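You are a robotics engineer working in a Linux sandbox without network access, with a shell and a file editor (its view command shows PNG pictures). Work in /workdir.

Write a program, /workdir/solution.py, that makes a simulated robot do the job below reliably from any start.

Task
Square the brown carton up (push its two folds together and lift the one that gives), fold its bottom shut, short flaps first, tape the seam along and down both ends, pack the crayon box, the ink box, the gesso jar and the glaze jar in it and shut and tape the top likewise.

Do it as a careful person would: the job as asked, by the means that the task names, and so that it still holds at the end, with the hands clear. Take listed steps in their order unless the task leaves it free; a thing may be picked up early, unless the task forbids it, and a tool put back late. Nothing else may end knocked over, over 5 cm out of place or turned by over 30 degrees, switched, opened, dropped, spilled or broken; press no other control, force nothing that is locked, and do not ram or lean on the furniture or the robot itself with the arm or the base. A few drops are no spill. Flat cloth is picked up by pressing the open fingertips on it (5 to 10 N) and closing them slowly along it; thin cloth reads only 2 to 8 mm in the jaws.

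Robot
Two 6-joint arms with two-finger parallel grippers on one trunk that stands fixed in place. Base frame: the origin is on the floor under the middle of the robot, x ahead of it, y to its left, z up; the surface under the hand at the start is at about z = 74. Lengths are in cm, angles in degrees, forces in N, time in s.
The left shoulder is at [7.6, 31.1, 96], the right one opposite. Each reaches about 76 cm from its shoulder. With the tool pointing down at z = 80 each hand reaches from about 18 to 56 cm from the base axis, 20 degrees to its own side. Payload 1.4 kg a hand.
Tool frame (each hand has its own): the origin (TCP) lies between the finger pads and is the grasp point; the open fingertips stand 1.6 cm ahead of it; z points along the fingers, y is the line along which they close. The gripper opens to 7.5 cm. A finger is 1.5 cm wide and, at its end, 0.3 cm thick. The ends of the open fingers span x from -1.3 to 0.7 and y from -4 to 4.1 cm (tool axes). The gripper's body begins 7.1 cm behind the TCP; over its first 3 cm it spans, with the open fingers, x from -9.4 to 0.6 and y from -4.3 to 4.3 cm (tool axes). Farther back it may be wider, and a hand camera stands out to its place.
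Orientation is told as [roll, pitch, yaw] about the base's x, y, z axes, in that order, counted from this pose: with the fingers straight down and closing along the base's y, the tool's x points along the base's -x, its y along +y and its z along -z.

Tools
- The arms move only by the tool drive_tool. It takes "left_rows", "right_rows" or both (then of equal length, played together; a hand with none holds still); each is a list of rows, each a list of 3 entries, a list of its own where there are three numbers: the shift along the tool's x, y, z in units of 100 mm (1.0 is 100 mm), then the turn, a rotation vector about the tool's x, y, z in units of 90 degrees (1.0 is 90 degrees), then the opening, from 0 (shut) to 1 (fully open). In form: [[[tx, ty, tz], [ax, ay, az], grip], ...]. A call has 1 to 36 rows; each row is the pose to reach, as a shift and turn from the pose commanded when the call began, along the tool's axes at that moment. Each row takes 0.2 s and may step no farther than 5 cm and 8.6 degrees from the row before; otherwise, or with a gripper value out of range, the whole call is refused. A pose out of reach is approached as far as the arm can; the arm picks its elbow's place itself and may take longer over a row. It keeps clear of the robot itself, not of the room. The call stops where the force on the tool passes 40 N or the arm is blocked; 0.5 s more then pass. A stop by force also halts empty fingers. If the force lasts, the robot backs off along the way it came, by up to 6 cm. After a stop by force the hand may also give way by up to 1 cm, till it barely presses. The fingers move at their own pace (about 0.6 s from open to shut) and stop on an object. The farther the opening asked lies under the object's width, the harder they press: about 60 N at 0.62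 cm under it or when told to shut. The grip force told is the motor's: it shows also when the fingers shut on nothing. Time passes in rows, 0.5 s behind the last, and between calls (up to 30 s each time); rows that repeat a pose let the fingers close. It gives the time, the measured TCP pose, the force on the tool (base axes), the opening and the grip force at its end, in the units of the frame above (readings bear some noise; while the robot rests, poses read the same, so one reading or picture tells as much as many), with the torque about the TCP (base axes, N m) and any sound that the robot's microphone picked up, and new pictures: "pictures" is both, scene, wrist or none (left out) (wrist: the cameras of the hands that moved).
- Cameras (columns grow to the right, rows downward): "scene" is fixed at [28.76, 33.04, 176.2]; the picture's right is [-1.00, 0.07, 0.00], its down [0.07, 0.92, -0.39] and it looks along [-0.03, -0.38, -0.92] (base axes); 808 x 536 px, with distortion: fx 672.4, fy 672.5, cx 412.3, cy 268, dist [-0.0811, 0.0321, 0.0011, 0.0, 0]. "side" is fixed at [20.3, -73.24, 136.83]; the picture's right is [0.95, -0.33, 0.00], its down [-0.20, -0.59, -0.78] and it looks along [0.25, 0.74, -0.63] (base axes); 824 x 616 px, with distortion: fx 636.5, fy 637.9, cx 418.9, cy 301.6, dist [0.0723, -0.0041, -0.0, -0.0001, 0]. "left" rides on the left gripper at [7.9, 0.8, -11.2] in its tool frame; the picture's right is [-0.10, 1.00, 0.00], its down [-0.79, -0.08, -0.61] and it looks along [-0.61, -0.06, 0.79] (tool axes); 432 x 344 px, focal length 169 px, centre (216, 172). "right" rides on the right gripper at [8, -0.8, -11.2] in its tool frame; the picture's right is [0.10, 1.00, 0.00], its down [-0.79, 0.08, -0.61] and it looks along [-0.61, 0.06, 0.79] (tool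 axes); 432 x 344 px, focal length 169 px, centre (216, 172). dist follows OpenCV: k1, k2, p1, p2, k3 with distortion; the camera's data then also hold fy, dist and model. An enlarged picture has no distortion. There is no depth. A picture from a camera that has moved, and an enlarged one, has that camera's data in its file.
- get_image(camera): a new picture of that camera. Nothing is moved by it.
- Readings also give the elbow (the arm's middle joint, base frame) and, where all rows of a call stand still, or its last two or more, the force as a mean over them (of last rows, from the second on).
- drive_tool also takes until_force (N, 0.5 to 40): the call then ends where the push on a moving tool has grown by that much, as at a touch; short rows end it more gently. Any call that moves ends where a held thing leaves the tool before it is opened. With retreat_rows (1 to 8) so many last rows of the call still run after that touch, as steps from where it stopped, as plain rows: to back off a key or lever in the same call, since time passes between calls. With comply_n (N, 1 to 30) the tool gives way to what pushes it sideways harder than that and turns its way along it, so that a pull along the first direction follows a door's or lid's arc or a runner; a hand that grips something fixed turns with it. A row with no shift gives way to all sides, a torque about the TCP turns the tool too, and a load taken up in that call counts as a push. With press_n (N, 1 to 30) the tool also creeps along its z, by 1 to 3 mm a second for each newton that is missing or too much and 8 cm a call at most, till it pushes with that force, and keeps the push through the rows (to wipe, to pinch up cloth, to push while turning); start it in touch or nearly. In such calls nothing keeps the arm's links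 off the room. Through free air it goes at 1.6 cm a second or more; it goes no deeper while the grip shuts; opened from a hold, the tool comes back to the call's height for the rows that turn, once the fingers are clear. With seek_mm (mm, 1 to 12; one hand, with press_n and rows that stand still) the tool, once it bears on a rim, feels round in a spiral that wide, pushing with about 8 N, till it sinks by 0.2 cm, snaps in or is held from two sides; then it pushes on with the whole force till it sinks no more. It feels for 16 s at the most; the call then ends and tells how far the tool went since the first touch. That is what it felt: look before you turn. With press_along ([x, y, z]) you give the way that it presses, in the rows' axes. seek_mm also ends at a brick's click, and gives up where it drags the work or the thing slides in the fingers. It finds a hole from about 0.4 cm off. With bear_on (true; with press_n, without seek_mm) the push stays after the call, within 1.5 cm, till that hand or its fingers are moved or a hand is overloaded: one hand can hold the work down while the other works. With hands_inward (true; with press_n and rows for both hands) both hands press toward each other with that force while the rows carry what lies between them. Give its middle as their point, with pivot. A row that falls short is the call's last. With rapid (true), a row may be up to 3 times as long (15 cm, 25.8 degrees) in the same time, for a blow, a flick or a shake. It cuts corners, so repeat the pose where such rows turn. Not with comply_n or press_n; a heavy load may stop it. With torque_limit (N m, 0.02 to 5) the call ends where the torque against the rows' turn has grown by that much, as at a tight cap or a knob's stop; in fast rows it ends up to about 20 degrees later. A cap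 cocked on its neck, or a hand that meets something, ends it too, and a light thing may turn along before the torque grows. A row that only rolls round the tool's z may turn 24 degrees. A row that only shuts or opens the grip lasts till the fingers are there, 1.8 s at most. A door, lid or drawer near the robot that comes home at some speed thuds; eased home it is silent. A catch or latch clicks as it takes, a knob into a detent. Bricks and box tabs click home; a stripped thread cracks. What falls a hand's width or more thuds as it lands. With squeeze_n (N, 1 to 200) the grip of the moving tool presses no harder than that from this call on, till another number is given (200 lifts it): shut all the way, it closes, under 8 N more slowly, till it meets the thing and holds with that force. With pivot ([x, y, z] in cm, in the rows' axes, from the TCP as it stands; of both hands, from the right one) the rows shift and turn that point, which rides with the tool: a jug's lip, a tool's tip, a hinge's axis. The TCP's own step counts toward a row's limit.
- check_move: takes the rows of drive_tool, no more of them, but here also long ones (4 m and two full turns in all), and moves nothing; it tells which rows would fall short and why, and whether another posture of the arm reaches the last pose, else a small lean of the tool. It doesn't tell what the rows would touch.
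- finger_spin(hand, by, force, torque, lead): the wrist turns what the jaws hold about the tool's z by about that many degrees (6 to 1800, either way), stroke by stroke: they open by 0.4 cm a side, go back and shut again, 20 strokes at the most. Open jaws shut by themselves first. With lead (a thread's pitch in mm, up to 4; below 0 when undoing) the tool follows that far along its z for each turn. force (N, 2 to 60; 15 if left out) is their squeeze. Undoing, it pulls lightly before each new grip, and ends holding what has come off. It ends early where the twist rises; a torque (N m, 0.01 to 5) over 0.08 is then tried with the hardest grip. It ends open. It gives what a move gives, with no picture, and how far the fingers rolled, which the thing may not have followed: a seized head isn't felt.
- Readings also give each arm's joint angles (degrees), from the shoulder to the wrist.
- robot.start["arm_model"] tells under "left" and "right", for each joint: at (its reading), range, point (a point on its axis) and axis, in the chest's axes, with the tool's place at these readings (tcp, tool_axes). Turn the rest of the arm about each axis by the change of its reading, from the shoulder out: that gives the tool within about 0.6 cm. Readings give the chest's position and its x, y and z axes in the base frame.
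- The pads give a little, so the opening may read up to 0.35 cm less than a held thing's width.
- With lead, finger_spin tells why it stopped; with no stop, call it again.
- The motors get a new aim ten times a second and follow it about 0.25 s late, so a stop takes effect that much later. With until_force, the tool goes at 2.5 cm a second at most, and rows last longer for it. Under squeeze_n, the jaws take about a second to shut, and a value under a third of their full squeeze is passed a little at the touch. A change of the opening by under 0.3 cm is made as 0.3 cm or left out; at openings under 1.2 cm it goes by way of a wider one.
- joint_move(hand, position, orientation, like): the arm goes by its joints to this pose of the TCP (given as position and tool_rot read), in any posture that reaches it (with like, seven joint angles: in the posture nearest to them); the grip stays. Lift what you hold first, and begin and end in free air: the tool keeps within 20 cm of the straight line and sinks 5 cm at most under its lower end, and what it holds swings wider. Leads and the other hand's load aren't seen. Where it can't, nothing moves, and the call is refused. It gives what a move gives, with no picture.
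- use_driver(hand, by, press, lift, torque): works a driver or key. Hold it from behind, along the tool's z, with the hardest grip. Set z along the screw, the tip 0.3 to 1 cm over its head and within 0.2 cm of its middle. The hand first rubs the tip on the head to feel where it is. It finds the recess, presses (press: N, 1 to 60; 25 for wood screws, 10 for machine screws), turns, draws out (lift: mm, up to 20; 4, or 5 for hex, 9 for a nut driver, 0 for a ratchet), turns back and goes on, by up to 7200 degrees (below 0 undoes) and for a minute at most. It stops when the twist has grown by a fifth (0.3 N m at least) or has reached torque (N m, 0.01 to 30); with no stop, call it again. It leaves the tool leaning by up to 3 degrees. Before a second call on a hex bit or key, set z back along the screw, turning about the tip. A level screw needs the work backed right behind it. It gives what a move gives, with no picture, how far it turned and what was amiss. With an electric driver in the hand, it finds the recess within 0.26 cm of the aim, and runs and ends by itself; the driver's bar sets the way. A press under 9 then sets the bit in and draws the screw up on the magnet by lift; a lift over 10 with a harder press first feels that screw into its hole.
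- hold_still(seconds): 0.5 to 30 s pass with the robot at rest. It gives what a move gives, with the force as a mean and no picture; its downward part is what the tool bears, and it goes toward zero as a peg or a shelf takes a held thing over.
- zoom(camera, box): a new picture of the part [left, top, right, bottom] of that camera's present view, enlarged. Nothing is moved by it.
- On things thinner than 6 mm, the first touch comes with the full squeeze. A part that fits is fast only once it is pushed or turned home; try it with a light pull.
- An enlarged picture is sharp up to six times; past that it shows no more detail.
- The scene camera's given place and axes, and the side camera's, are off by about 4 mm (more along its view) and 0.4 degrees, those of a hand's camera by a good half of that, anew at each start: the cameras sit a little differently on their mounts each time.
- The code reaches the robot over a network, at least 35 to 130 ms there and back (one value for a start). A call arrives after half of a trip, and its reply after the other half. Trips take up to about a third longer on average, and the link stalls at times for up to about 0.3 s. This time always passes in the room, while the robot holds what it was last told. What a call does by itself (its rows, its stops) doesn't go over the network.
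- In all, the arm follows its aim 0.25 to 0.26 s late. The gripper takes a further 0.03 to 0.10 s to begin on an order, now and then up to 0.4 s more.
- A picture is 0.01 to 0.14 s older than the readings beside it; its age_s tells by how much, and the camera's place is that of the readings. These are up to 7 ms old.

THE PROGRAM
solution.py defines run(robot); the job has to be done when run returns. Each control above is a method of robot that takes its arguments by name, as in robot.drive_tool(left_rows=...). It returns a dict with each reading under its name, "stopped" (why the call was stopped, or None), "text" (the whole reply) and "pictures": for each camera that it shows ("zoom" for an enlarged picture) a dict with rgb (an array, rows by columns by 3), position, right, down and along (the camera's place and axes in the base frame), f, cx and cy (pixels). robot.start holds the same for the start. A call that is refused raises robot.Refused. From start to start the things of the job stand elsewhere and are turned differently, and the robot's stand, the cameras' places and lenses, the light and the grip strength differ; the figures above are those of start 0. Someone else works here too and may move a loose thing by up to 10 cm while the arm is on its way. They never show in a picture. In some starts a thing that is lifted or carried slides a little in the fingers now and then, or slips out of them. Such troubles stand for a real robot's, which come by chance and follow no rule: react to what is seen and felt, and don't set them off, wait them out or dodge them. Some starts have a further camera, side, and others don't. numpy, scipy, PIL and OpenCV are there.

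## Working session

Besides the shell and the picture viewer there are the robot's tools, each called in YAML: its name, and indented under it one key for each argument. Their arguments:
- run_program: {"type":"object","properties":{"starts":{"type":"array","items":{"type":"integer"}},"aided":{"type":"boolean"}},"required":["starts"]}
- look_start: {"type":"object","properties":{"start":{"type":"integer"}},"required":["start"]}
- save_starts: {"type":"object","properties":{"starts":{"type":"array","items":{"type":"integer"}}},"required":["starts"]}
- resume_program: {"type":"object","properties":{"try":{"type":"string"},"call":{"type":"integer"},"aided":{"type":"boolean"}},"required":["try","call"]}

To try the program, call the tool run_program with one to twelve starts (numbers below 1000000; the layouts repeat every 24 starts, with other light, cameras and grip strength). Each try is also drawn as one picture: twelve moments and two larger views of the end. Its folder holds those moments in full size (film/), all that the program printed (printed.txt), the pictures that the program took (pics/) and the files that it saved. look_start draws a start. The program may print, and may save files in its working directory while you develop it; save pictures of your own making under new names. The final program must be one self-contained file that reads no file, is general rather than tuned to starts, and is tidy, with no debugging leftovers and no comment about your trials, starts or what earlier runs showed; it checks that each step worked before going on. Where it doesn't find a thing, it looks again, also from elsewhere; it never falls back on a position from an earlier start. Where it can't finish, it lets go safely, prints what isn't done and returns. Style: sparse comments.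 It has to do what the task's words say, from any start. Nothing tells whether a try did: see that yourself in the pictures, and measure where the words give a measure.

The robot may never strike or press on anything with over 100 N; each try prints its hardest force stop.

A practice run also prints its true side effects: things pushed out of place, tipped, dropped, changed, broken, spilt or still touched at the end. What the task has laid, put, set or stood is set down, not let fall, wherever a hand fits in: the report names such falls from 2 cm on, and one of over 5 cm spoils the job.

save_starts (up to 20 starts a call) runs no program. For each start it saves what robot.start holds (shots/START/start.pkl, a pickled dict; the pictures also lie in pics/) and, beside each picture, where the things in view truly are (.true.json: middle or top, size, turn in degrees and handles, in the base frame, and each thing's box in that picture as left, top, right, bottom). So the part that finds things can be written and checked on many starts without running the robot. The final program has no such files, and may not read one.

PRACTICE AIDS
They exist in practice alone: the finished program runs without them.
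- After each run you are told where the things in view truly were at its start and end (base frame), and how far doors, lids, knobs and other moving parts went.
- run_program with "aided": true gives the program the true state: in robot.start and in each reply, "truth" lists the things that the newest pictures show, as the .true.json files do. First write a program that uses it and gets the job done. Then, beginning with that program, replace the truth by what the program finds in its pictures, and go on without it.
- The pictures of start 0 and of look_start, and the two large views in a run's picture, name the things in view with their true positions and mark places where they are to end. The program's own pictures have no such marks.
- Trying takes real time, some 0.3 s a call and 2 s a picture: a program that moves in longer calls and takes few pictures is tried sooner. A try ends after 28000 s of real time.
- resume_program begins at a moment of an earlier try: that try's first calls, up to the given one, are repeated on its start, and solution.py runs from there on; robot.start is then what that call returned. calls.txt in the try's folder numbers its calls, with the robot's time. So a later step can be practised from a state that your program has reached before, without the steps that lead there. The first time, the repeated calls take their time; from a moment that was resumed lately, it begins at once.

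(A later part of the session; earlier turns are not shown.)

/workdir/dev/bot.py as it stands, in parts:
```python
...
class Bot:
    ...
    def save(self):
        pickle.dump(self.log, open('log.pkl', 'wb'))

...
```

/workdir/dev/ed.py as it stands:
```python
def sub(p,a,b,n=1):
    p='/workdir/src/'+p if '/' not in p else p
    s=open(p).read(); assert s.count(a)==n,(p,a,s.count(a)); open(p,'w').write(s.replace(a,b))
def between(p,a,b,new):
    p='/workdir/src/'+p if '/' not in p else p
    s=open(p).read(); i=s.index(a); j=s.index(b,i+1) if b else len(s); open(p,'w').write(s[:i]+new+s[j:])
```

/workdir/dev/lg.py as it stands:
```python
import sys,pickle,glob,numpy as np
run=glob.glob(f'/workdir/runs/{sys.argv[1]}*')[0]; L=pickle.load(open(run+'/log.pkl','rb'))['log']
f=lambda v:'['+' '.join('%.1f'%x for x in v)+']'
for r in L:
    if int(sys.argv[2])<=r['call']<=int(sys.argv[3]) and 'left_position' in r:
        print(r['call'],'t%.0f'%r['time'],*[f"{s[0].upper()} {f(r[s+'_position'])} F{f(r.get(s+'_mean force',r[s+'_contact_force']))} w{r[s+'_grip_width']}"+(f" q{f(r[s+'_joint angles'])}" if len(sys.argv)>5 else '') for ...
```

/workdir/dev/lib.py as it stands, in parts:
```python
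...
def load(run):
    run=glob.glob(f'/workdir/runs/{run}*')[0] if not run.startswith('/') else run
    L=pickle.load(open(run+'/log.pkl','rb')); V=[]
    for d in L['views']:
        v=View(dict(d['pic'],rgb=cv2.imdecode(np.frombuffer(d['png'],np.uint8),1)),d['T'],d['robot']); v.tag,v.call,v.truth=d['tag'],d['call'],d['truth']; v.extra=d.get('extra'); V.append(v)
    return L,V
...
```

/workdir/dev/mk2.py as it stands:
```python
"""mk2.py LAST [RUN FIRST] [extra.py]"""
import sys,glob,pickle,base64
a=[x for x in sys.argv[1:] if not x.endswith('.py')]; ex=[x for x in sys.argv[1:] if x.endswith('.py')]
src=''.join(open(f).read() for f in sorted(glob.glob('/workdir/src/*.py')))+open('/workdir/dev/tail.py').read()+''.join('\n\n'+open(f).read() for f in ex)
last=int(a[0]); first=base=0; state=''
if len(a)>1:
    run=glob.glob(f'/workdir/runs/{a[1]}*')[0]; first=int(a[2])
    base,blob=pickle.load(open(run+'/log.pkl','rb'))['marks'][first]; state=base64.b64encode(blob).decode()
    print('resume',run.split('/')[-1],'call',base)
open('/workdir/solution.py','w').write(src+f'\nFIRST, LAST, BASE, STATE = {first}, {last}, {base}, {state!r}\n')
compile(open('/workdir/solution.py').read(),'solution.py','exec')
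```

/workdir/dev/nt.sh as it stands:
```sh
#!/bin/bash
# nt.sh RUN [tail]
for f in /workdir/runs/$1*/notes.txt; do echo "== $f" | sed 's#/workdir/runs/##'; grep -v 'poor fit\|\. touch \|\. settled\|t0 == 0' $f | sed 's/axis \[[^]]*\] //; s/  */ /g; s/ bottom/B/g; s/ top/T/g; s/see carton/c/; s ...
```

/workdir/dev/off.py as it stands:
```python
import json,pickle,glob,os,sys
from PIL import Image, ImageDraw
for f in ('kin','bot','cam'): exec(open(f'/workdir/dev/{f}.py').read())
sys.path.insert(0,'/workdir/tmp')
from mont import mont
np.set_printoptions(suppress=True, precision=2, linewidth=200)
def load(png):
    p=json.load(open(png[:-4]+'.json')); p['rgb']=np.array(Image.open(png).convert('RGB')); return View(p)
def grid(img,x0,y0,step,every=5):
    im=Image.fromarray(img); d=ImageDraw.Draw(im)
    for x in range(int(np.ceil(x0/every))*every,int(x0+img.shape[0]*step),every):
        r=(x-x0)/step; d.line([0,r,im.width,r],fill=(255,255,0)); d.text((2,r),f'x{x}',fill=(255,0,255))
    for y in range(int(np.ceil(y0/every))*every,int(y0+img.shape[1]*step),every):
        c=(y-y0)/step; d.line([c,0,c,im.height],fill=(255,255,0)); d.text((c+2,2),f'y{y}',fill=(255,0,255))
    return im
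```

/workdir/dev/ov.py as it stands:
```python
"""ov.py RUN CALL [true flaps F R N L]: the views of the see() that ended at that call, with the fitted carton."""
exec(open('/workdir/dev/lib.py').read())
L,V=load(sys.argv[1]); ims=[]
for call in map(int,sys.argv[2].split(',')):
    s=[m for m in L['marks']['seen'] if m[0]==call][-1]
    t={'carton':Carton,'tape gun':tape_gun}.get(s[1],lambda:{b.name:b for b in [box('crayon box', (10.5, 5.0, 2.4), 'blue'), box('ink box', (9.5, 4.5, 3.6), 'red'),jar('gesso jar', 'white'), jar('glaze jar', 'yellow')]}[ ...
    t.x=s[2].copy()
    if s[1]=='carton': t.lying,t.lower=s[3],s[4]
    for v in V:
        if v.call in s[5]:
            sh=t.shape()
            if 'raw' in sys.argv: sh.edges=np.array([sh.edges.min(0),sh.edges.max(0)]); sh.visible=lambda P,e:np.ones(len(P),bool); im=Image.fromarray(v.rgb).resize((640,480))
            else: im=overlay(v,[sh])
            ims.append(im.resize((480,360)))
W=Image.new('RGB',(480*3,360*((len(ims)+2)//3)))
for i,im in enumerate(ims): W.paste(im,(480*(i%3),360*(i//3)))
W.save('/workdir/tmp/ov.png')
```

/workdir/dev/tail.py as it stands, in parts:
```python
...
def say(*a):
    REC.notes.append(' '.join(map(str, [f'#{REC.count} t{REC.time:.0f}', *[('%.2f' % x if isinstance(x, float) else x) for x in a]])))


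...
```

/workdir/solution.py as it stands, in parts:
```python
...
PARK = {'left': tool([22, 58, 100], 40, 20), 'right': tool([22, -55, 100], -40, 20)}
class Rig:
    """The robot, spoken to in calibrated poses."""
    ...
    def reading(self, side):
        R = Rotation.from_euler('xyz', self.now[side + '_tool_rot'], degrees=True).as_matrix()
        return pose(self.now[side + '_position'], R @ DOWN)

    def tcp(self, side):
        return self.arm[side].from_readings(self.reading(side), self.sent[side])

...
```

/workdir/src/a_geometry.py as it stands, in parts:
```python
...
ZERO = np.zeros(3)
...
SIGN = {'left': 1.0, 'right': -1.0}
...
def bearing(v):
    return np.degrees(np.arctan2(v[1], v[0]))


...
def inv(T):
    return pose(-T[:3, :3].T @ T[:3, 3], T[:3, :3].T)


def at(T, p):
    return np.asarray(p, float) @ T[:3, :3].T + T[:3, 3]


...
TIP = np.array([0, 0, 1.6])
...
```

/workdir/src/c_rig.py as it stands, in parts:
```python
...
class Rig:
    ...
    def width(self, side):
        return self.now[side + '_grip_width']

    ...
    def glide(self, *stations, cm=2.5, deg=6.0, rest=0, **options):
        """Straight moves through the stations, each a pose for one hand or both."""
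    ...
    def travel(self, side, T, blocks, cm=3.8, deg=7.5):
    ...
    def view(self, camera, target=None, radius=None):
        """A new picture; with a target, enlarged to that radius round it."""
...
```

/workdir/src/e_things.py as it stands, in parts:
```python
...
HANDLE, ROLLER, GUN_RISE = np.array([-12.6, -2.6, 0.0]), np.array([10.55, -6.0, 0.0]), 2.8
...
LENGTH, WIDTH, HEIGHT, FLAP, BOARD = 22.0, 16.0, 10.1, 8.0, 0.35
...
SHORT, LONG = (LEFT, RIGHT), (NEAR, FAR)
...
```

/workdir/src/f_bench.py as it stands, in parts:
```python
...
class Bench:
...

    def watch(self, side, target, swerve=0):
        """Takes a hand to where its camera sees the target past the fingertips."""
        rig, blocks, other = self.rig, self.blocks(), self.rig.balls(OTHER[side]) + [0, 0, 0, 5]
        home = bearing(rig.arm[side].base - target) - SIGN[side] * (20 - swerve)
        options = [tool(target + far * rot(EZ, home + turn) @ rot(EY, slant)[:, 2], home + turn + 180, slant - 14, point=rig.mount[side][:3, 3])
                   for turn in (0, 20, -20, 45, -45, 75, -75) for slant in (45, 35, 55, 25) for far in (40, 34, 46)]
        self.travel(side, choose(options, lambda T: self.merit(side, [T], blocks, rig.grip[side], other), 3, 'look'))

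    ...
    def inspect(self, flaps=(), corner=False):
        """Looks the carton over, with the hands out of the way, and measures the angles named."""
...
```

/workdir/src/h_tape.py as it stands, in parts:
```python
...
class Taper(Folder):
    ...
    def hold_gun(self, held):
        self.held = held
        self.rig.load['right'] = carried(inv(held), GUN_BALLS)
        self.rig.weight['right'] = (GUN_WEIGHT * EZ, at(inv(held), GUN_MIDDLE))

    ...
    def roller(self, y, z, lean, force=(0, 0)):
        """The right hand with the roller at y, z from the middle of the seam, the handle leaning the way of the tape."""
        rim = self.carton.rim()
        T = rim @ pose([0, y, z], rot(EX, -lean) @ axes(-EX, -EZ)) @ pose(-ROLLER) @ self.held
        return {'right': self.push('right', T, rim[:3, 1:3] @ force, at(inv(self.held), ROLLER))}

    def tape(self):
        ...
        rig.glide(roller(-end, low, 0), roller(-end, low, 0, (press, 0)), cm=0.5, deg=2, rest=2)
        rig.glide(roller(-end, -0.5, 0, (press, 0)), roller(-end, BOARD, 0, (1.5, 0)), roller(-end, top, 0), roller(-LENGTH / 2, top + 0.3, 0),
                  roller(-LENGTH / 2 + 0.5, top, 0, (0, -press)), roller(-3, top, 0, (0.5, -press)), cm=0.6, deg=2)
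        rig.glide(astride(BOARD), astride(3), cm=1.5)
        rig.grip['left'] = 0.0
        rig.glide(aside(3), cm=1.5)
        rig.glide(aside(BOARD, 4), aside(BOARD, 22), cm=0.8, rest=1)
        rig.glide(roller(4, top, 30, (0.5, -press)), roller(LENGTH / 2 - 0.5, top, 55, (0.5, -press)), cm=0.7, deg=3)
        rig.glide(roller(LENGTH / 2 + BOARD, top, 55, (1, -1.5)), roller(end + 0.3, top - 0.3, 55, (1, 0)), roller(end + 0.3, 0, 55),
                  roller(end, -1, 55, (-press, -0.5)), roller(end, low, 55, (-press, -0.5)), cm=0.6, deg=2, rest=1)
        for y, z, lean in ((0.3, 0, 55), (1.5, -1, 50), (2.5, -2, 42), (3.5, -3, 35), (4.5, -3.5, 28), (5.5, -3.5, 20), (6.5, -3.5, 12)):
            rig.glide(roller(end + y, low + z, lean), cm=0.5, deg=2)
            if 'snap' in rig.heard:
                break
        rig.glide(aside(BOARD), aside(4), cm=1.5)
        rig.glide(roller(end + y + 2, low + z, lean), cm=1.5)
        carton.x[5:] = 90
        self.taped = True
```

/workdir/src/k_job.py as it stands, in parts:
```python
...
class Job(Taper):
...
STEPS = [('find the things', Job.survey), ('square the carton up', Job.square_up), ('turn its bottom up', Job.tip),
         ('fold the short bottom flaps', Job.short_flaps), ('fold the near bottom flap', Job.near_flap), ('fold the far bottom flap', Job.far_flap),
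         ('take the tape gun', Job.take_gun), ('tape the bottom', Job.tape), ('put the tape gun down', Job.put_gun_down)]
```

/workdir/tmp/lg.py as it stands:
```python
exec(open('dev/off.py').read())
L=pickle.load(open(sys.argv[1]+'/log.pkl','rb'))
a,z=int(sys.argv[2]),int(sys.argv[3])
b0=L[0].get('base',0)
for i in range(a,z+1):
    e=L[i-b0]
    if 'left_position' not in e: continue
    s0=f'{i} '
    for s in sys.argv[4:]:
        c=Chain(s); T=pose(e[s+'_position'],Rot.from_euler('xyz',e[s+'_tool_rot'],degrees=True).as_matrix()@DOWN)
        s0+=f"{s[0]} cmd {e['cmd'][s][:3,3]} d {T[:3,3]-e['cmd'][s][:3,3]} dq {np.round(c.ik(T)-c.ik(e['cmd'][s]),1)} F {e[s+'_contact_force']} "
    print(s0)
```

View /workdir/start0/pics/000_side.png

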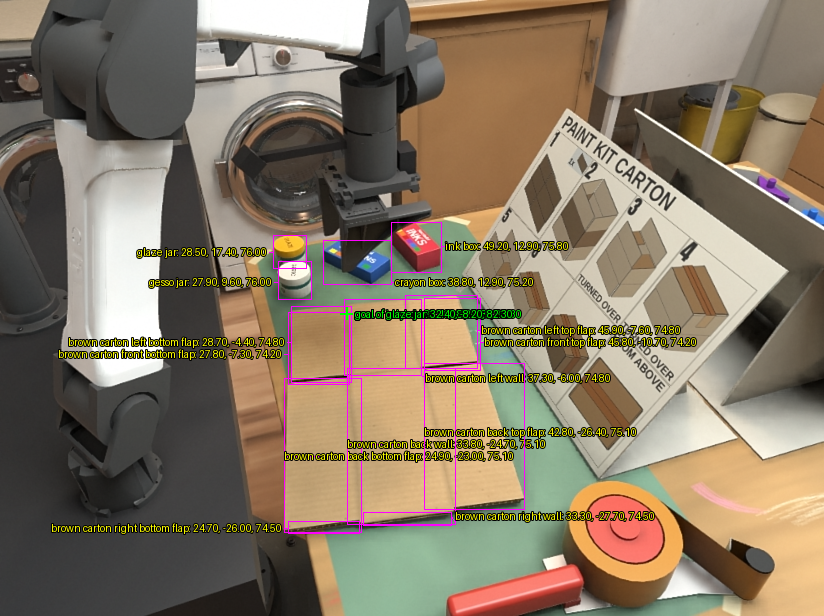

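```bash
cd /workdir && cat > tmp/e.py <<'E'
exec(open('/workdir/dev/ed.py').read())
sub('h_tape.py','''        rig.glide(aside(BOARD), aside(4), cm=1.5)
        rig.glide(roller(end + y + 2, low + z, lean), cm=1.5)
''','''        rig.glide(aside(BOARD), aside(4), cm=1.5)
        self.travel('left', PARK['left'])
        rig.glide(roller(end + y + 1, low + z, lean), roller(end + y + 1, 6, 30), roller(0, 10, 10), cm=2)
''')
E
python3 tmp/e.py; cat > tmp/h2.py <<'E'
Rig.weight = dict.fromkeys(SIGN, (ZERO, ZERO)); Rig.aims = {}
_glide = Rig.glide
def glide2(self, *a, **k):
    _glide(self, *a, **k)
    job = JOB[0]
    if job is not None and self.load['right'] is not None:
        rim = inv(job.carton.rim())
        say('   g', 'R', at(rim @ self.tcp('right') @ inv(job.held), ROLLER), 'L', at(rim @ self.tcp('left'), TIP), 'F', rim[:3,:3] @ np.array(self.now['right_contact_force']), self.heard, self.width('right'))
JOB = [None]
_tape = Job.tape
def tape2(self):
    JOB[0] = self; Rig.glide = glide2
    _tape(self)
    Rig.glide = _glide
STEPS[7] = (STEPS[7][0], tape2)
def extra(job):
    job.inspect(LONG)
E
python3 dev/dry.py 8 3 5; python3 dev/mk2.py 8 050_start27 6 tmp/h2.py
```

```text
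3 calls 93 time 246 cpu 2 [ 43. -12.  45.]
    stage 2 margin r 5.5 [[-7.0, 44.0, 64.0, 82.0, 58.0, -21.0], ['<lambda>', 'turn', 'glide']]
    stage 8 table 0.0 ['<module>', 'put_gun_down', 'glide']
5 calls 93 time 247 cpu 2 [ 40. -12.  45.]
    stage 1 tape -0.1 ['<lambda>', 'square', 'glide']
    stage 7 trunk -1.5 
    stage 8 table -0.0 ['<module>', 'put_gun_down', 'glide']
resume 050_start27 call 142
```

resume_program:
  try: "050_start27"
  call: 142
  aided: true

```text
start 27: the program ran to its end; ended at 525 s after 70 calls; force stops 0; side effects: none; picture: runs/051_start27/film.png
truly, at the start (base frame, cm): crayon box middle [48.5, 17.5, 75.2], turned -87.0 degrees; brown carton inside top [44.5, -3.5, 82.3], turned -90.0 degrees; ink box middle [63.5, 19.2, 75.8], turned -75.0 degrees; gesso jar middle [33.9, 15.5, 76.0], turned 64.0 degrees; glaze jar middle [37.8, 24.0, 76.0], turned -117.0 degrees; brown carton front bottom flap middle [39.9, -3.5, 74.2], turned to 0.0 degrees (shut 90.0, open 0.0); brown carton left bottom flap middle [40.3, -0.5, 74.8], turned to 0.0 degrees (shut 90.0, open 0.0); brown carton back bottom flap middle [39.9, -19.5, 75.1], turned to 0.0 degrees (shut 90.0, open 0.0); brown carton right bottom flap middle [40.2, -22.5, 74.5], turned to -0.0 degrees (shut 90.0, open 0.0); brown carton left wall middle [49.0, -0.5, 74.8], turned to 2.0 degrees (shut 90.0, open 0.0); brown carton back wall middle [49.0, -19.5, 75.1], turned to 178.0 degrees (shut 90.0, open 0.0); brown carton right wall middle [49.0, -22.5, 74.5], turned to 2.0 degrees (shut 90.0, open 0.0); brown carton left top flap middle [57.7, -0.5, 74.8], turned to 0.0 degrees (shut 90.0, open 0.0); brown carton front top flap middle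 [58.1, -3.5, 74.2], turned to 0.0 degrees (shut 90.0, open 0.0); brown carton back top flap middle [58.1, -19.5, 75.1], turned to 0.0 degrees (shut 90.0, open 0.0); brown carton right top flap middle [57.7, -22.5, 74.5], turned to -0.0 degrees (shut 90.0, open 0.0)
truly, at the end (base frame, cm): brown carton middle [40.2, -18.8, 87.1], turned -40.0 degrees; crayon box middle [48.5, 17.5, 75.2], turned -87.0 degrees; brown carton inside top [45.4, -12.5, 91.6], turned -40.0 degrees; ink box middle [63.5, 19.2, 75.8], turned -75.0 degrees; gesso jar middle [33.9, 15.5, 76.0], turned 64.0 degrees; glaze jar middle [37.8, 24.0, 76.0], turned -117.0 degrees; brown carton front bottom flap middle [42.8, -15.6, 92.2], turned to 90.3 degrees (shut 90.0, open 0.0); brown carton left bottom flap middle [40.0, -8.0, 91.8], turned to 90.0 degrees (shut 90.0, open 0.0); brown carton right bottom flap middle [51.0, -17.0, 91.8], turned to 90.0 degrees (shut 90.0, open 0.0); brown carton back bottom flap middle [48.1, -9.4, 92.2], turned to 90.3 degrees (shut 90.0, open 0.0); brown carton left wall middle [36.9, -5.4, 87.1], turned to 89.6 degrees (shut 90.0, open 0.0); brown carton right wall middle [54.1, -19.6, 87.1], turned to 89.6 degrees (shut 90.0, open 0.0); brown carton back wall middle [50.7, -6.2, 87.1], turned to 90.4 degrees (shut 90.0, open 0.0); brown carton front top flap middle [40.2, -18.8, 78.0], turned to 0.1 degrees (shut 90.0, open 0.0); brown carton left top flap middle [36.9, -5.4, 78.4], turned to -0.0 degrees (shut 90.0, open 0.0); brown carton right top flap middle [54.1, -19.6, 78.4], turned to -0.0 degrees (shut 90.0, open 0.0)
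truly, parts that move: brown carton front bottom flap turns from 90 (shut) to 0 (open) degrees: 0 at the start, -1.5 to 90.3 on the way, 90.3 at the end; brown carton left bottom flap turns from 90 (shut) to 0 (open) degrees: 0 at the start, 0 to 115.8 on the way, 90 at the end; brown carton back bottom flap turns from 90 (shut) to 0 (open) degrees: 0 at the start, -1.5 to 90.3 on the way, 90.3 at the end; brown carton right bottom flap turns from 90 (shut) to 0 (open) degrees: -0 at the start, -0 to 124.9 on the way, 90 at the end; brown carton left wall turns from 90 (shut) to 0 (open) degrees: 2 at the start, 2 to 135 on the way, 89.6 at the end; brown carton back wall turns from 90 (shut) to 0 (open) degrees: 178 at the start, 45 to 178 on the way, 90.4 at the end; brown carton right wall turns from 90 (shut) to 0 (open) degrees: 2 at the start, 2 to 135 on the way, 89.6 at the end; brown carton left top flap turns from 90 (shut) to 0 (open) degrees: 0 at the start, 0 to 0 on the way, -0 at the end
ok 212 524 235
```

```bash
cd /workdir && dev/nt.sh 051; ls runs/051_start27 runs/051_start27/film
```

```text
== 051_start27/notes.txt
#142 t367 == 6 take the tape gun
#145 t370 see tape gun [ 54.05 -40.2 0 73.7 ] q 0.62 2 handle [ 41.45 -42.8 ] true [ 42 -42.7 76.9] 0.00 0
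#155 t389 see tape gun [ 49 -34.42 47.8 73.7 ] q 0.65 2 handle [ 42.46 -45.5 ] true [ 43.2 -45.8 76.9] 48.00 0
#160 t398 == 7 tape theB
#164 t407 c [ 42.8 -11.95 45 73.7 90.8 42 70 42 70 ] q 0.47 2 true [ 43.65 -12 87.1 ] corner 89.20 yaw -45.00 {frontB: 40, leftB: 87, backB: 43, rightB: 87}
#167 t407  gauge [ 0.25 0.05 0 -0.3 0 0.6 0.2 ] (0.6695132350728156, 0.02353788046210755, 0.8278396905497802) 3
#168 t413 g R [ 0.02 -18.83 -6.39] L [0.07 4.71 7.76] F [-0.07 0.07 -4.2 ] 2.18
#169 t418 g R [ 0.02 -18.82 -6.4 ] L [0 4.71 0.55] F [ 0.28 0 -3.5 ] 2.18
#169 t418  hold [-0 5.06 0.06]
#170 t419 g R [ 0.03 -14.07 -6.06] L [0 4.69 0.55] F [ 1.13 -2.83 -2.7 ] 2.18
#171 t422 g R [ 0.13 -13.19 -5.75] L [-0.01 4.67 0.56] F [ 0.49 -7.14 -2.6 ] 2.18
#173 t432 g R [-0.22 -2.9 1.39] L [0 4.64 0.54] F [ 0.07 -1.34 3 ] rip, rip, rip, riprip 2.18
#174 t434 g R [-0.22 -2.83 1.39] L [0.05 4.67 3.33] F [ 1.13 -0.42 2.3 ] 2.18
#175 t436 g R [-0.21 -2.79 1.4 ] L [6.45 7.48 3.52] F [ 1.34 -0.49 1 ] 2.18
#176 t439 g R [-0.22 -2.75 1.37] L [6.3 7.89 0.71] F [ 0.14 -0.85 0.4 ] 2.18
#178 t450 g R [ 0.18 10.61 1.56] L [6.27 7.91 0.69] F [-0.78 -0.35 0.4 ] rip, rip, rip, rip, riprip, rip 2.18
#179 t455 g R [0.44 9.46 0.76] L [6.62 6.86 0.72] F [-1.41 15.27 15 ] 2.18
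#180 t456 g R [0.41 9.74 0.62] L [6.62 6.95 0.66] F [ 0.28 6.51 11.2 ] 2.22
#181 t458 g R [ 0.09 13.86 -6.62] L [6.61 7 0.66] F [ 1.41 1.27 -3.7 ] 2.18
#182 t459 g R [-0.06 14.97 -7.94] L [6.62 6.99 0.66] F [-0.57 -0 -5.6 ] 2.18
#183 t460 g R [ 0.08 15.95 -8.83] L [6.62 6.99 0.66] F [-1.06 -1.48 -4.5 ] snap 2.18
#184 t462 g R [ 0.08 15.96 -8.8 ] L [6.31 7.61 4.58] F [-0.14 -0 -4.8 ] 2.18
#186 t472 g R [ 0.31 -0.05 10.25] L [35.48 64.1 6.62] F [-1.48 1.06 -5.2 ] 2.18
#186 t472 == 8 put the tape gun down
#212 t524 c [ 44.65 -12.45 49.65 73.7 89.2 -2 90 94 90 ] q 0.32 3 true [ 45.5 -12.5 87.1] corner 89.60 yaw -40.00 {frontB: 90, leftB: 90, backB: 90, rightB: 90}
runs/051_start27:
calls.txt
film
film.png
log.pkl
notes.txt
pics
printed.txt
solution.py

runs/051_start27/film:
00_0s.png
01_19s.png
02_51s.png
03_70s.png
04_114s.png
05_139s.png
06_208s.png
07_256s.png
08_310s.png
09_370s.png
10_459s.png
11_525s.png
```

View /workdir/runs/051_start27/film.png

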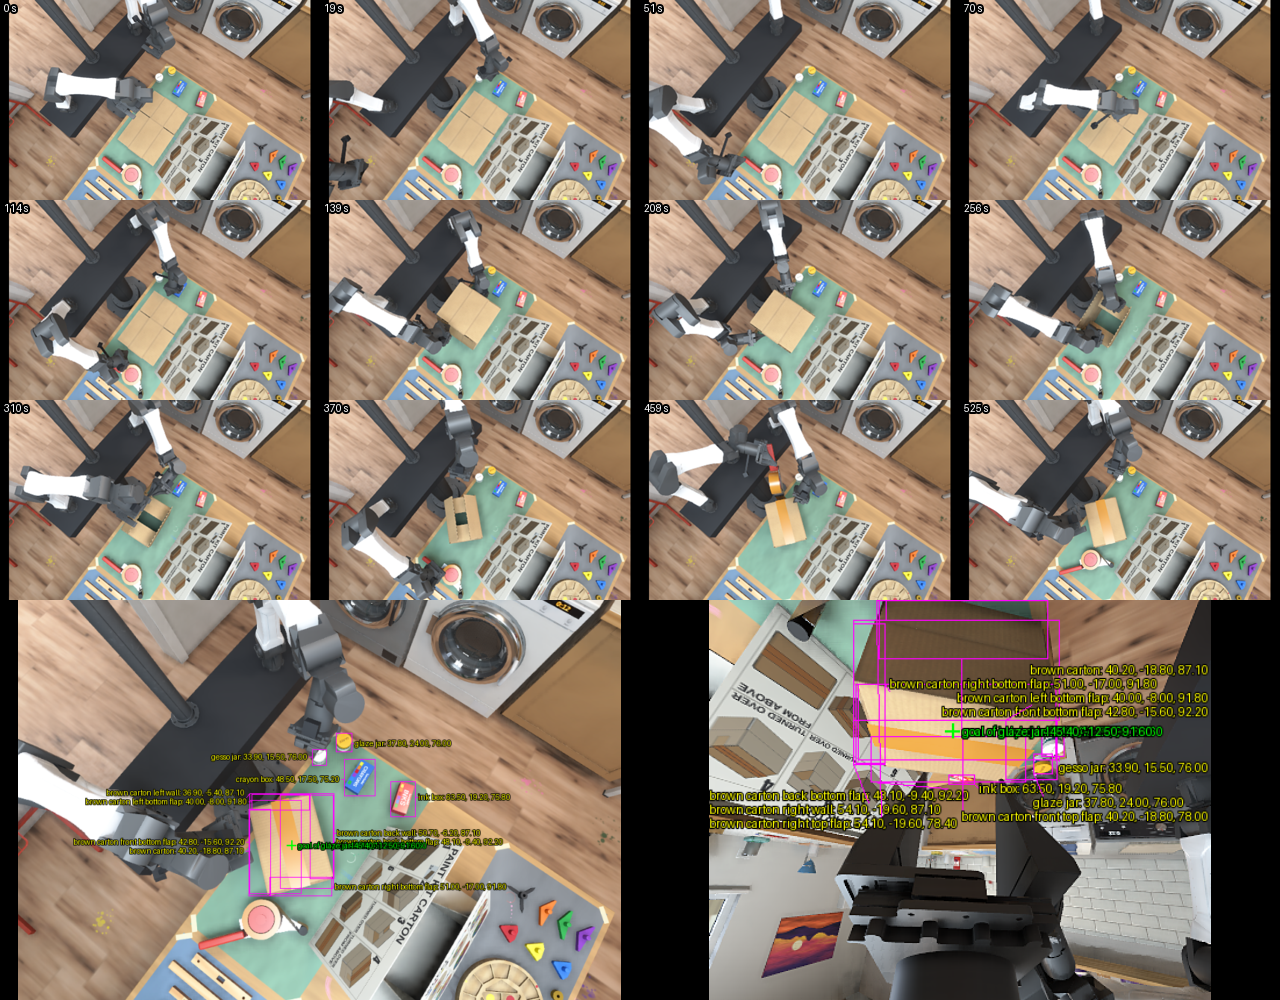

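```bash
cd /workdir && python3 dev/ov.py 051 212 raw; cat runs/051_start27/calls.txt | sed -n '178,183p' | cut -c1-200
```

```text
178 449.8 s drive_tool
179 454.8 s drive_tool
180 456.4 s drive_tool
181 457.5 s drive_tool
182 459.1 s drive_tool
183 460.5 s drive_tool
```

View /workdir/tmp/ov.png

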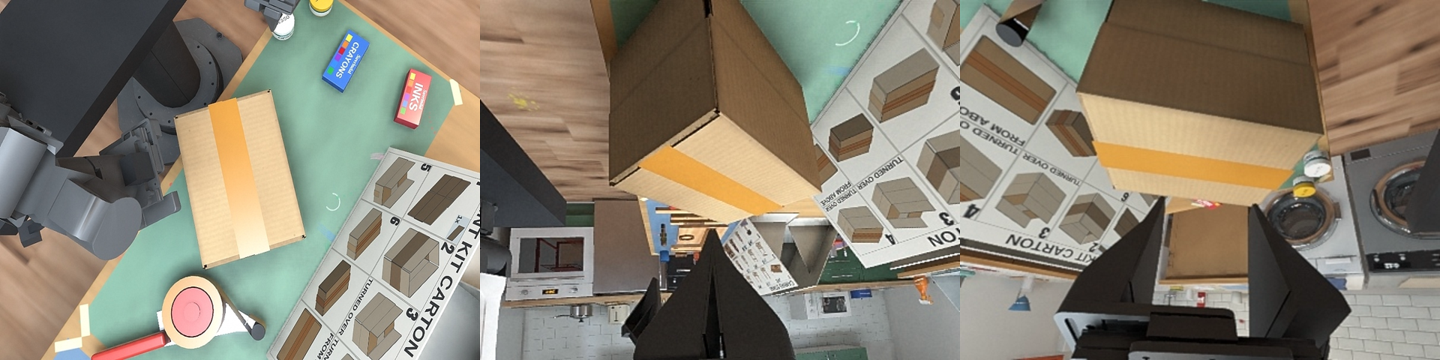

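```bash
cd /workdir && cat > tmp/e.py <<'E'
exec(open('/workdir/dev/ed.py').read())
sub('h_tape.py','''        rig.glide(roller(LENGTH / 2 + BOARD, top, 55, (1, -1.5)), roller(end + 0.3, top - 0.3, 55, (1, 0)), roller(end + 0.3, 0, 55),
                  roller(end, -1, 55, (-press, -0.5)), roller(end, low, 55, (-press, -0.5)), cm=0.6, deg=2, rest=1)
''','''        rig.glide(roller(LENGTH / 2, top, 55, (1, -1)), roller(end + 1, top, 55, (1, 0)), roller(end + 1, -1.3, 55, (0.5, -0.5)), cm=0.6, deg=2, rest=2)
        rig.glide(roller(end, -1.3, 55, (-press, -0.5)), cm=0.6, deg=2, rest=2)
        rig.glide(roller(end, low, 55, (-press, -0.5)), cm=0.6, deg=2, rest=1)
''')
sub('f_bench.py','''    def watch(self, side, target, swerve=0):
        """Takes a hand to where its camera sees the target past the fingertips."""
''','''    def watch(self, side, target, swerve=0, home=None):
        """Takes a hand to where its camera sees the target past the fingertips, if told so from about the bearing `home`."""
''')
sub('f_bench.py','''        home = bearing(rig.arm[side].base - target) - SIGN[side] * (20 - swerve)
''','''        if home is None:
            home = bearing(rig.arm[side].base - target) - SIGN[side] * (20 - swerve)
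''')
E
python3 tmp/e.py; cat >> tmp/h2.py <<'E'
    rim = job.carton.rim()
    for side in SIGN:
        target = at(rim, [0, SIGN[side] * 11.3, -3])
        job.watch(side, target, home=job.carton.x[2] + 90 * SIGN[side])
    for side in SIGN:
        job.rig.view(side, at(rim, [0, SIGN[side] * 11.3, -3]), 12)
    job.rig.view('scene', rim[:3, 3], 16)
E
cat > dev/last.py <<'E'
"""last.py RUN N | call,call: the last N kept views"""
exec(open('/workdir/dev/lib.py').read())
L,V=load(sys.argv[1]); a=sys.argv[2]
V=[v for v in V if v.call in list(map(int,a.strip(',').split(',')))] if ',' in a else V[-int(a):]
w=int(os.environ.get('W',480)); h=w*3//4; n=min(3,len(V)); W=Image.new('RGB',(w*n,h*((len(V)+n-1)//n)))
for i,v in enumerate(V):
    im=Image.fromarray(v.rgb).resize((w,h),Image.BICUBIC); ImageDraw.Draw(im).text((2,2),f'{v.call} {v.tag}',fill=(255,0,255)); W.paste(im,(w*(i%n),h*(i//n)))
W.save('/workdir/tmp/ov.png')
E
python3 dev/mk2.py 8 051_start27 7 tmp/h2.py
```

```text
resume 051_start27 call 160
```

```bash
cd /workdir && sed -i 's/    JOB\[0\] = self; Rig.glide = glide2/    JOB[0] = self; Rig.glide = glide2; self.hold_gun(self.held)/' tmp/h2.py && python3 dev/mk2.py 8 051_start27 7 tmp/h2.py
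```

```text
resume 051_start27 call 160
```

resume_program:
  try: "051_start27"
  call: 160
  aided: true

```text
start 27: the program ran to its end; ended at 519 s after 47 calls; force stops 0; side effects: none; picture: runs/052_start27/film.png
truly, at the start (base frame, cm): crayon box middle [48.5, 17.5, 75.2], turned -87.0 degrees; brown carton inside top [44.5, -3.5, 82.3], turned -90.0 degrees; ink box middle [63.5, 19.2, 75.8], turned -75.0 degrees; gesso jar middle [33.9, 15.5, 76.0], turned 64.0 degrees; glaze jar middle [37.8, 24.0, 76.0], turned -117.0 degrees; brown carton front bottom flap middle [39.9, -3.5, 74.2], turned to 0.0 degrees (shut 90.0, open 0.0); brown carton left bottom flap middle [40.3, -0.5, 74.8], turned to 0.0 degrees (shut 90.0, open 0.0); brown carton back bottom flap middle [39.9, -19.5, 75.1], turned to 0.0 degrees (shut 90.0, open 0.0); brown carton right bottom flap middle [40.2, -22.5, 74.5], turned to -0.0 degrees (shut 90.0, open 0.0); brown carton left wall middle [49.0, -0.5, 74.8], turned to 2.0 degrees (shut 90.0, open 0.0); brown carton back wall middle [49.0, -19.5, 75.1], turned to 178.0 degrees (shut 90.0, open 0.0); brown carton right wall middle [49.0, -22.5, 74.5], turned to 2.0 degrees (shut 90.0, open 0.0); brown carton left top flap middle [57.7, -0.5, 74.8], turned to 0.0 degrees (shut 90.0, open 0.0); brown carton front top flap middle [58.1, -3.5, 74.2], turned to 0.0 degrees (shut 90.0, open 0.0); brown carton back top flap middle [58.1, -19.5, 75.1], turned to 0.0 degrees (shut 90.0, open 0.0); brown carton right top flap middle [57.7, -22.5, 74.5], turned to -0.0 degrees (shut 90.0, open 0.0)
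truly, at the end (base frame, cm): brown carton middle [38.0, -17.8, 87.1], turned -45.0 degrees; crayon box middle [48.5, 17.5, 75.2], turned -87.0 degrees; brown carton inside top [43.7, -12.0, 91.6], turned -45.0 degrees; ink box middle [63.5, 19.2, 75.8], turned -75.0 degrees; gesso jar middle [33.9, 15.5, 76.0], turned 64.0 degrees; glaze jar middle [37.8, 24.0, 76.0], turned -117.0 degrees; brown carton right bottom flap middle [48.8, -17.1, 91.8], turned to 89.9 degrees (shut 90.0, open 0.0); brown carton front bottom flap middle [40.8, -14.9, 92.2], turned to 90.2 degrees (shut 90.0, open 0.0); brown carton right wall middle [51.7, -19.9, 87.1], turned to 89.5 degrees (shut 90.0, open 0.0); brown carton back bottom flap middle [46.7, -9.2, 92.2], turned to 90.2 degrees (shut 90.0, open 0.0); brown carton left bottom flap middle [38.7, -7.1, 91.8], turned to 89.9 degrees (shut 90.0, open 0.0); red tape gun middle [48.5, -37.3, 76.9], turned 48.0 degrees; brown carton left wall middle [35.8, -4.2, 87.1], turned to 89.5 degrees (shut 90.0, open 0.0); brown carton right top flap middle [51.7, -19.9, 78.4], turned to -0.0 degrees (shut 90.0, open 0.0); brown carton front top flap middle [38.0, -17.8, 78.0], turned to 0.5 degrees (shut 90.0, open 0.0); brown carton back wall middle [49.6, -6.3, 87.1], turned to 90.5 degrees (shut 90.0, open 0.0)
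truly, parts that move: brown carton front bottom flap turns from 90 (shut) to 0 (open) degrees: 0 at the start, 0 to 90.3 on the way, 90.2 at the end; brown carton left bottom flap turns from 90 (shut) to 0 (open) degrees: 0 at the start, 0 to 90 on the way, 89.9 at the end; brown carton back bottom flap turns from 90 (shut) to 0 (open) degrees: 0 at the start, 0 to 90.3 on the way, 90.2 at the end; brown carton right bottom flap turns from 90 (shut) to 0 (open) degrees: -0 at the start, -0 to 90 on the way, 89.9 at the end; brown carton left wall turns from 90 (shut) to 0 (open) degrees: 2 at the start, 2 to 89.5 on the way, 89.5 at the end; brown carton back wall turns from 90 (shut) to 0 (open) degrees: 178 at the start, 90.5 to 178 on the way, 90.5 at the end; brown carton right wall turns from 90 (shut) to 0 (open) degrees: 2 at the start, 2 to 89.5 on the way, 89.5 at the end; brown carton left top flap turns from 90 (shut) to 0 (open) degrees: 0 at the start, 0 to 0 on the way, -0 at the end
ok 207 518 241
```

```bash
cd /workdir && dev/nt.sh 052; python3 dev/last.py 052 3
```

```text
== 052_start27/notes.txt
#160 t398 == 7 tape theB
#164 t407 c [ 42.8 -11.95 45 73.7 91.6 42 70 42 70 ] q 0.47 2 true [ 43.65 -12 87.1 ] corner 89.20 yaw -45.00 {leftB: 87, backB: 43, frontB: 40, rightB: 87}
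#167 t407  gauge [ 0.65 0 -0.4 -0.6 1.5 0.15 0.4 ] (0.615579567433713, 0.05732703928018637, 0.8576209488557056) 3
#168 t413 g R [ 0.57 -18.57 -6.64] L [0.11 4.77 7.7 ] F [-0.21 -0.07 -4.3 ] 2.18
#169 t418 g R [ 0.59 -18.56 -6.7 ] L [-0.02 4.75 0.55] F [ 0.35 0.49 -4.3 ] 2.18
#169 t418  hold [-0.03 5.09 0.06]
#170 t420 g R [ 0.25 -14.03 -5.93] L [-0.02 4.74 0.55] F [ 1.34 -1.63 -3.7 ] 2.18
#171 t423 g R [ 0.07 -13.07 -5.71] L [-0.03 4.73 0.55] F [ 0.99 -6.65 -3.3 ] 2.18
#173 t432 g R [-0.16 -3.06 1.47] L [-0.02 4.71 0.54] F [ 0.21 -2.19 1.7 ] rip, rip, rip, rip, riprip 2.18
#174 t434 g R [-0.15 -3.01 1.46] L [0.04 4.61 3.29] F [ 0.35 -1.2 2 ] 2.18
#175 t436 g R [-0.15 -3 1.46] L [6.47 7.45 3.6 ] F [ 0.57 -1.41 1.1 ] 2.18
#176 t439 g R [-0.16 -2.94 1.44] L [6.4 7.74 0.7 ] F [ 0.57 -0.85 0.7 ] 2.18
#178 t450 g R [ 0.76 11.87 0.64] L [6.4 7.74 0.69] F [-0.14 1.27 -1.5 ] rip, rip, rip, rip, riprip, rip 2.18
#179 t453 g R [ 0.45 14.13 -1.64] L [6.4 7.74 0.69] F [ 0.71 0 -4 ] 2.18
#180 t456 g R [ 0 12.57 -1.25] L [6.42 7.72 0.69] F [-0.57 6.93 -2.7 ] rip 2.18
#181 t458 g R [ 0.06 12.65 -5.76] L [6.41 7.71 0.69] F [ 0.28 6.51 -2.9 ] rip 2.18
#182 t460 g R [-0.04 12.7 -5.85] L [6.42 7.73 0.69] F [-0.49 -0.49 -4 ] 2.18
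#183 t461 g R [-0.03 13.82 -6.89] L [6.42 7.73 0.69] F [ 1.63 1.48 -4.8 ] 2.18
#184 t462 g R [ 0.11 14.84 -7.84] L [6.42 7.73 0.69] F [-0.07 0.64 -4.9 ] 2.18
#185 t464 g R [ 0.26 16.04 -8.8 ] L [6.42 7.73 0.69] F [ 0.35 0.35 -4.9 ] 2.18
#186 t465 g R [ 0.36 16.89 -9.23] L [6.42 7.73 0.69] F [-0.78 1.06 -4.1 ] 2.18
#187 t467 g R [ 0.57 18.05 -9.28] L [6.42 7.73 0.69] F [ 1.2 0.78 -3.9 ] 2.18
#188 t468 g R [ 0.94 19.44 -8.99] L [6.41 7.74 0.68] F [-0.57 1.41 -4.8 ] snap 2.18
#189 t470 g R [ 0.91 19.44 -9 ] L [6.47 7.81 4.31] F [ 0.14 1.13 -4.1 ] 2.18
#191 t480 g R [ 0.53 -0.23 10.26] L [35.22 64.01 6.49] F [-0.57 0.71 -5.1 ] 2.18
#191 t480 == 8 put the tape gun down
#202 t506 c [ 42.95 -12.1 44.85 73.7 89.8 94 90 94 90 ] q 0.39 3 true [ 43.75 -12.05 87.1 ] corner 89.50 yaw -45.00 {leftB: 89, backB: 90, frontB: 90, rightB: 89}
```

View /workdir/tmp/ov.png

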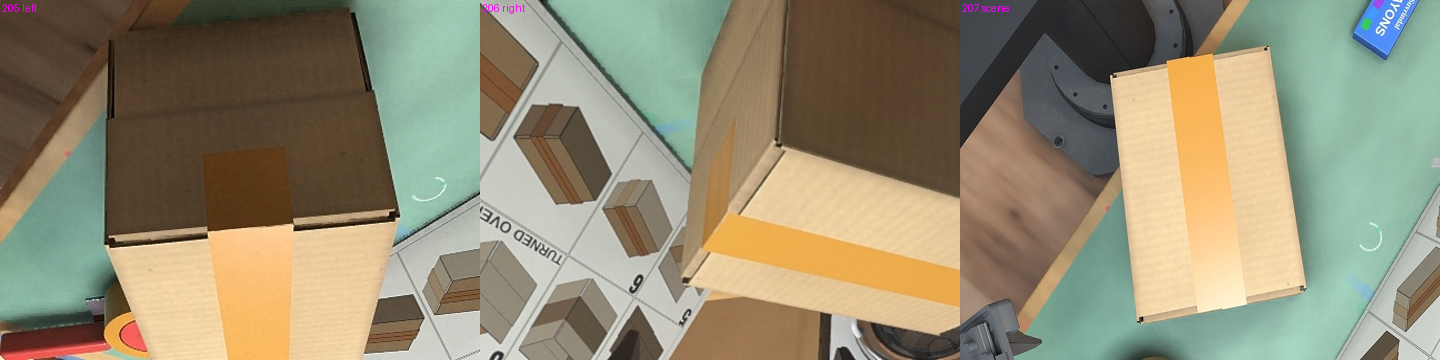

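```bash
cd /workdir && cat > tmp/h3.py <<'E'
Rig.weight = dict.fromkeys(SIGN, (ZERO, ZERO)); Rig.aims = {}
def sync(job):
    rig = job.rig; rig.now = REC.start; rig.sent = {s: rig.reading(s) for s in SIGN}; rig.aims = {}
def exp(job):
    sync(job); rig = job.rig; job.hold_gun(job.held); rig.grip = {'left': 0.0, 'right': 0.0}
    job.carton.x[:3] = 42.8, -11.95, 45
    for y, z, lean in WAY:
        rig.glide(job.roller(12.5 + y, z, lean), cm=0.5, deg=2)
        rim = inv(job.carton.rim())
        say(y, z, lean, 'R', at(rim @ rig.tcp('right') @ inv(job.held), ROLLER), 'F', rim[:3,:3] @ np.array(rig.now['right_contact_force']), rig.heard)
        if 'snap' in rig.heard: break
        if y == 6: rig.view('left', at(job.carton.rim(), [0, 14, -3]), 14)
STEPS[7] = ('exp', exp)
BASE = 182
E
echo 'WAY = [(y, -6, 55) for y in np.arange(1, 14.)]' > tmp/w.py; python3 dev/mk2.py 7 052_start27 7 tmp/h3.py tmp/w.py; sed -i 's/^FIRST, LAST, BASE, STATE = 7, 7, 160/FIRST, LAST, BASE, STATE = 7, 7, 182/' solution.py
```

```text
resume 052_start27 call 160
```

resume_program:
  try: "052_start27"
  call: 182

```text
start 27: the program ran to its end; ended at 464 s after 3 calls; force stops 0; side effects: kit carton back bottom is still touched; kit gun is still touched; picture: runs/053_start27/film.png
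truly, at the start (base frame, cm): crayon box middle [48.5, 17.5, 75.2], turned -87.0 degrees; brown carton inside top [44.5, -3.5, 82.3], turned -90.0 degrees; ink box middle [63.5, 19.2, 75.8], turned -75.0 degrees; gesso jar middle [33.9, 15.5, 76.0], turned 64.0 degrees; glaze jar middle [37.8, 24.0, 76.0], turned -117.0 degrees; brown carton front bottom flap middle [39.9, -3.5, 74.2], turned to 0.0 degrees (shut 90.0, open 0.0); brown carton left bottom flap middle [40.3, -0.5, 74.8], turned to 0.0 degrees (shut 90.0, open 0.0); brown carton back bottom flap middle [39.9, -19.5, 75.1], turned to 0.0 degrees (shut 90.0, open 0.0); brown carton right bottom flap middle [40.2, -22.5, 74.5], turned to -0.0 degrees (shut 90.0, open 0.0); brown carton left wall middle [49.0, -0.5, 74.8], turned to 2.0 degrees (shut 90.0, open 0.0); brown carton back wall middle [49.0, -19.5, 75.1], turned to 178.0 degrees (shut 90.0, open 0.0); brown carton right wall middle [49.0, -22.5, 74.5], turned to 2.0 degrees (shut 90.0, open 0.0); brown carton left top flap middle [57.7, -0.5, 74.8], turned to 0.0 degrees (shut 90.0, open 0.0); brown carton front top flap middle [58.1, -3.5, 74.2], turned to 0.0 degrees (shut 90.0, open 0.0); brown carton back top flap middle [58.1, -19.5, 75.1], turned to 0.0 degrees (shut 90.0, open 0.0); brown carton right top flap middle [57.7, -22.5, 74.5], turned to -0.0 degrees (shut 90.0, open 0.0)
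truly, at the end (base frame, cm): brown carton middle [39.6, -18.4, 87.2], turned -41.0 degrees; crayon box middle [48.5, 17.5, 75.2], turned -87.0 degrees; brown carton inside top [45.0, -12.3, 91.6], turned -41.0 degrees; ink box middle [63.5, 19.2, 75.8], turned -75.0 degrees; gesso jar middle [33.9, 15.5, 76.0], turned 64.0 degrees; glaze jar middle [37.8, 24.0, 76.0], turned -117.0 degrees; brown carton left bottom flap middle [39.7, -7.6, 91.8], turned to 90.0 degrees (shut 90.0, open 0.0); red tape gun middle [26.1, 4.6, 96.8], turned -47.0 degrees; brown carton back bottom flap middle [47.8, -9.2, 92.2], turned to 90.3 degrees (shut 90.0, open 0.0); brown carton left wall middle [36.7, -4.9, 87.1], turned to 89.6 degrees (shut 90.0, open 0.0); brown carton back wall middle [50.5, -6.2, 87.1], turned to 90.4 degrees (shut 90.0, open 0.0); brown carton front bottom flap middle [42.3, -15.4, 92.2], turned to 90.2 degrees (shut 90.0, open 0.0); brown carton left top flap middle [36.7, -4.9, 78.4], turned to -0.0 degrees (shut 90.0, open 0.0); brown carton right bottom flap middle [50.4, -17.0, 91.8], turned to 90.0 degrees (shut 90.0, open 0.0); brown carton back top flap middle [50.4, -6.3, 78.0], turned to 2.8 degrees (shut 90.0, open 0.0); brown carton right wall middle [53.5, -19.7, 87.2], turned to 89.6 degrees (shut 90.0, open 0.0)
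truly, parts that move: brown carton front bottom flap turns from 90 (shut) to 0 (open) degrees: 0 at the start, 0 to 90.3 on the way, 90.2 at the end; brown carton left bottom flap turns from 90 (shut) to 0 (open) degrees: 0 at the start, 0 to 90 on the way, 90 at the end; brown carton back bottom flap turns from 90 (shut) to 0 (open) degrees: 0 at the start, 0 to 90.3 on the way, 90.3 at the end; brown carton right bottom flap turns from 90 (shut) to 0 (open) degrees: -0 at the start, -0 to 90 on the way, 90 at the end; brown carton left wall turns from 90 (shut) to 0 (open) degrees: 2 at the start, 2 to 89.6 on the way, 89.6 at the end; brown carton back wall turns from 90 (shut) to 0 (open) degrees: 178 at the start, 90.4 to 178 on the way, 90.4 at the end; brown carton right wall turns from 90 (shut) to 0 (open) degrees: 2 at the start, 2 to 89.6 on the way, 89.6 at the end; brown carton left top flap turns from 90 (shut) to 0 (open) degrees: 0 at the start, 0 to 0 on the way, -0 at the end
ok 185 463 8
```

```bash
cd /workdir && dev/nt.sh 053
```

```text
== 053_start27/notes.txt
#182 t460 == 7 exp
#183 t461 1.00 -6 55 R [-0.34 14.92 -8.46] F [ 0 -0.42 -3.6 ] 
#184 t463 2.00 -6 55 R [-0.52 16.11 -8.65] F [-0.64 -0.78 -3.5 ] 
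#185 t464 3.00 -6 55 R [-0.32 17.09 -8.58] F [-0.92 -1.77 -3.5 ] snap
```

```bash
cd /workdir && for r in 051 052 053; do wc -l runs/${r}_start27/calls.txt; sed -n '158,163p;178,186p' runs/${r}_start27/calls.txt | tr '\n' ';'; echo; done; python3 dev/lg.py 053 182 185 r; python3 dev/lg.py 052 181 183 r;  python3 dev/lg.py 051 181 183 r
```

```text
212 runs/051_start27/calls.txt
158 395.1 s drive_tool;159 396.9 s drive_tool;160 398.4 s drive_tool;161 400.4 s drive_tool;162 406.9 s drive_tool;163 407.0 s zoom;178 449.8 s drive_tool;179 454.8 s drive_tool;180 456.4 s drive_tool;181 457.5 s drive_tool;182 459.1 s drive_tool;183 460.5 s drive_tool;184 462.5 s drive_tool;185 467.5 s drive_tool;186 472.5 s drive_tool;
207 runs/052_start27/calls.txt
158 395.1 s drive_tool;159 396.9 s drive_tool;160 398.4 s drive_tool;161 400.5 s drive_tool;162 406.9 s drive_tool;163 407.0 s zoom;178 450.2 s drive_tool;179 453.4 s drive_tool;180 455.6 s drive_tool;181 458.0 s drive_tool;182 459.6 s drive_tool;183 460.7 s drive_tool;184 462.3 s drive_tool;185 463.7 s drive_tool;186 465.1 s drive_tool;
185 runs/053_start27/calls.txt
158 395.1 s drive_tool;159 396.9 s drive_tool;160 398.4 s drive_tool;161 400.5 s drive_tool;162 406.9 s drive_tool;163 407.0 s zoom;178 450.3 s drive_tool;179 453.5 s drive_tool;180 455.7 s drive_tool;181 458.1 s drive_tool;182 459.6 s drive_tool;183 461.4 s drive_tool;184 462.6 s drive_tool;185 463.6 s drive_tool;
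182 t460 R [23.7 8.3 103.4] F[-5.1 3.9 9.3] w2.18  
183 t461 R [23.5 8.5 99.8] F[0.3 -0.3 -3.6] w2.18  
184 t463 R [22.6 9.2 99.7] F[0.1 -1.0 -3.5] w2.18  
185 t464 R [22.0 10.0 99.7] F[0.6 -1.9 -3.5] w2.18 snap 
181 t458 R [23.7 8.1 101.4] F[-4.4 4.8 -2.9] w2.18 rip 
182 t460 R [23.5 8.4 101.2] F[0.0 -0.7 -4.0] w2.18  
183 t461 R [23.6 8.3 101.5] F[0.1 2.2 -4.8] w2.18  
181 t458 R [23.9 8.3 101.5] F[0.1 1.9 -3.7] w2.18  
182 t459 R [24.8 7.4 102.0] F[-0.4 -0.4 -5.6] w2.18  
183 t460 R [25.7 6.6 102.4] F[0.3 -1.8 -4.5] w2.18 snap 
```

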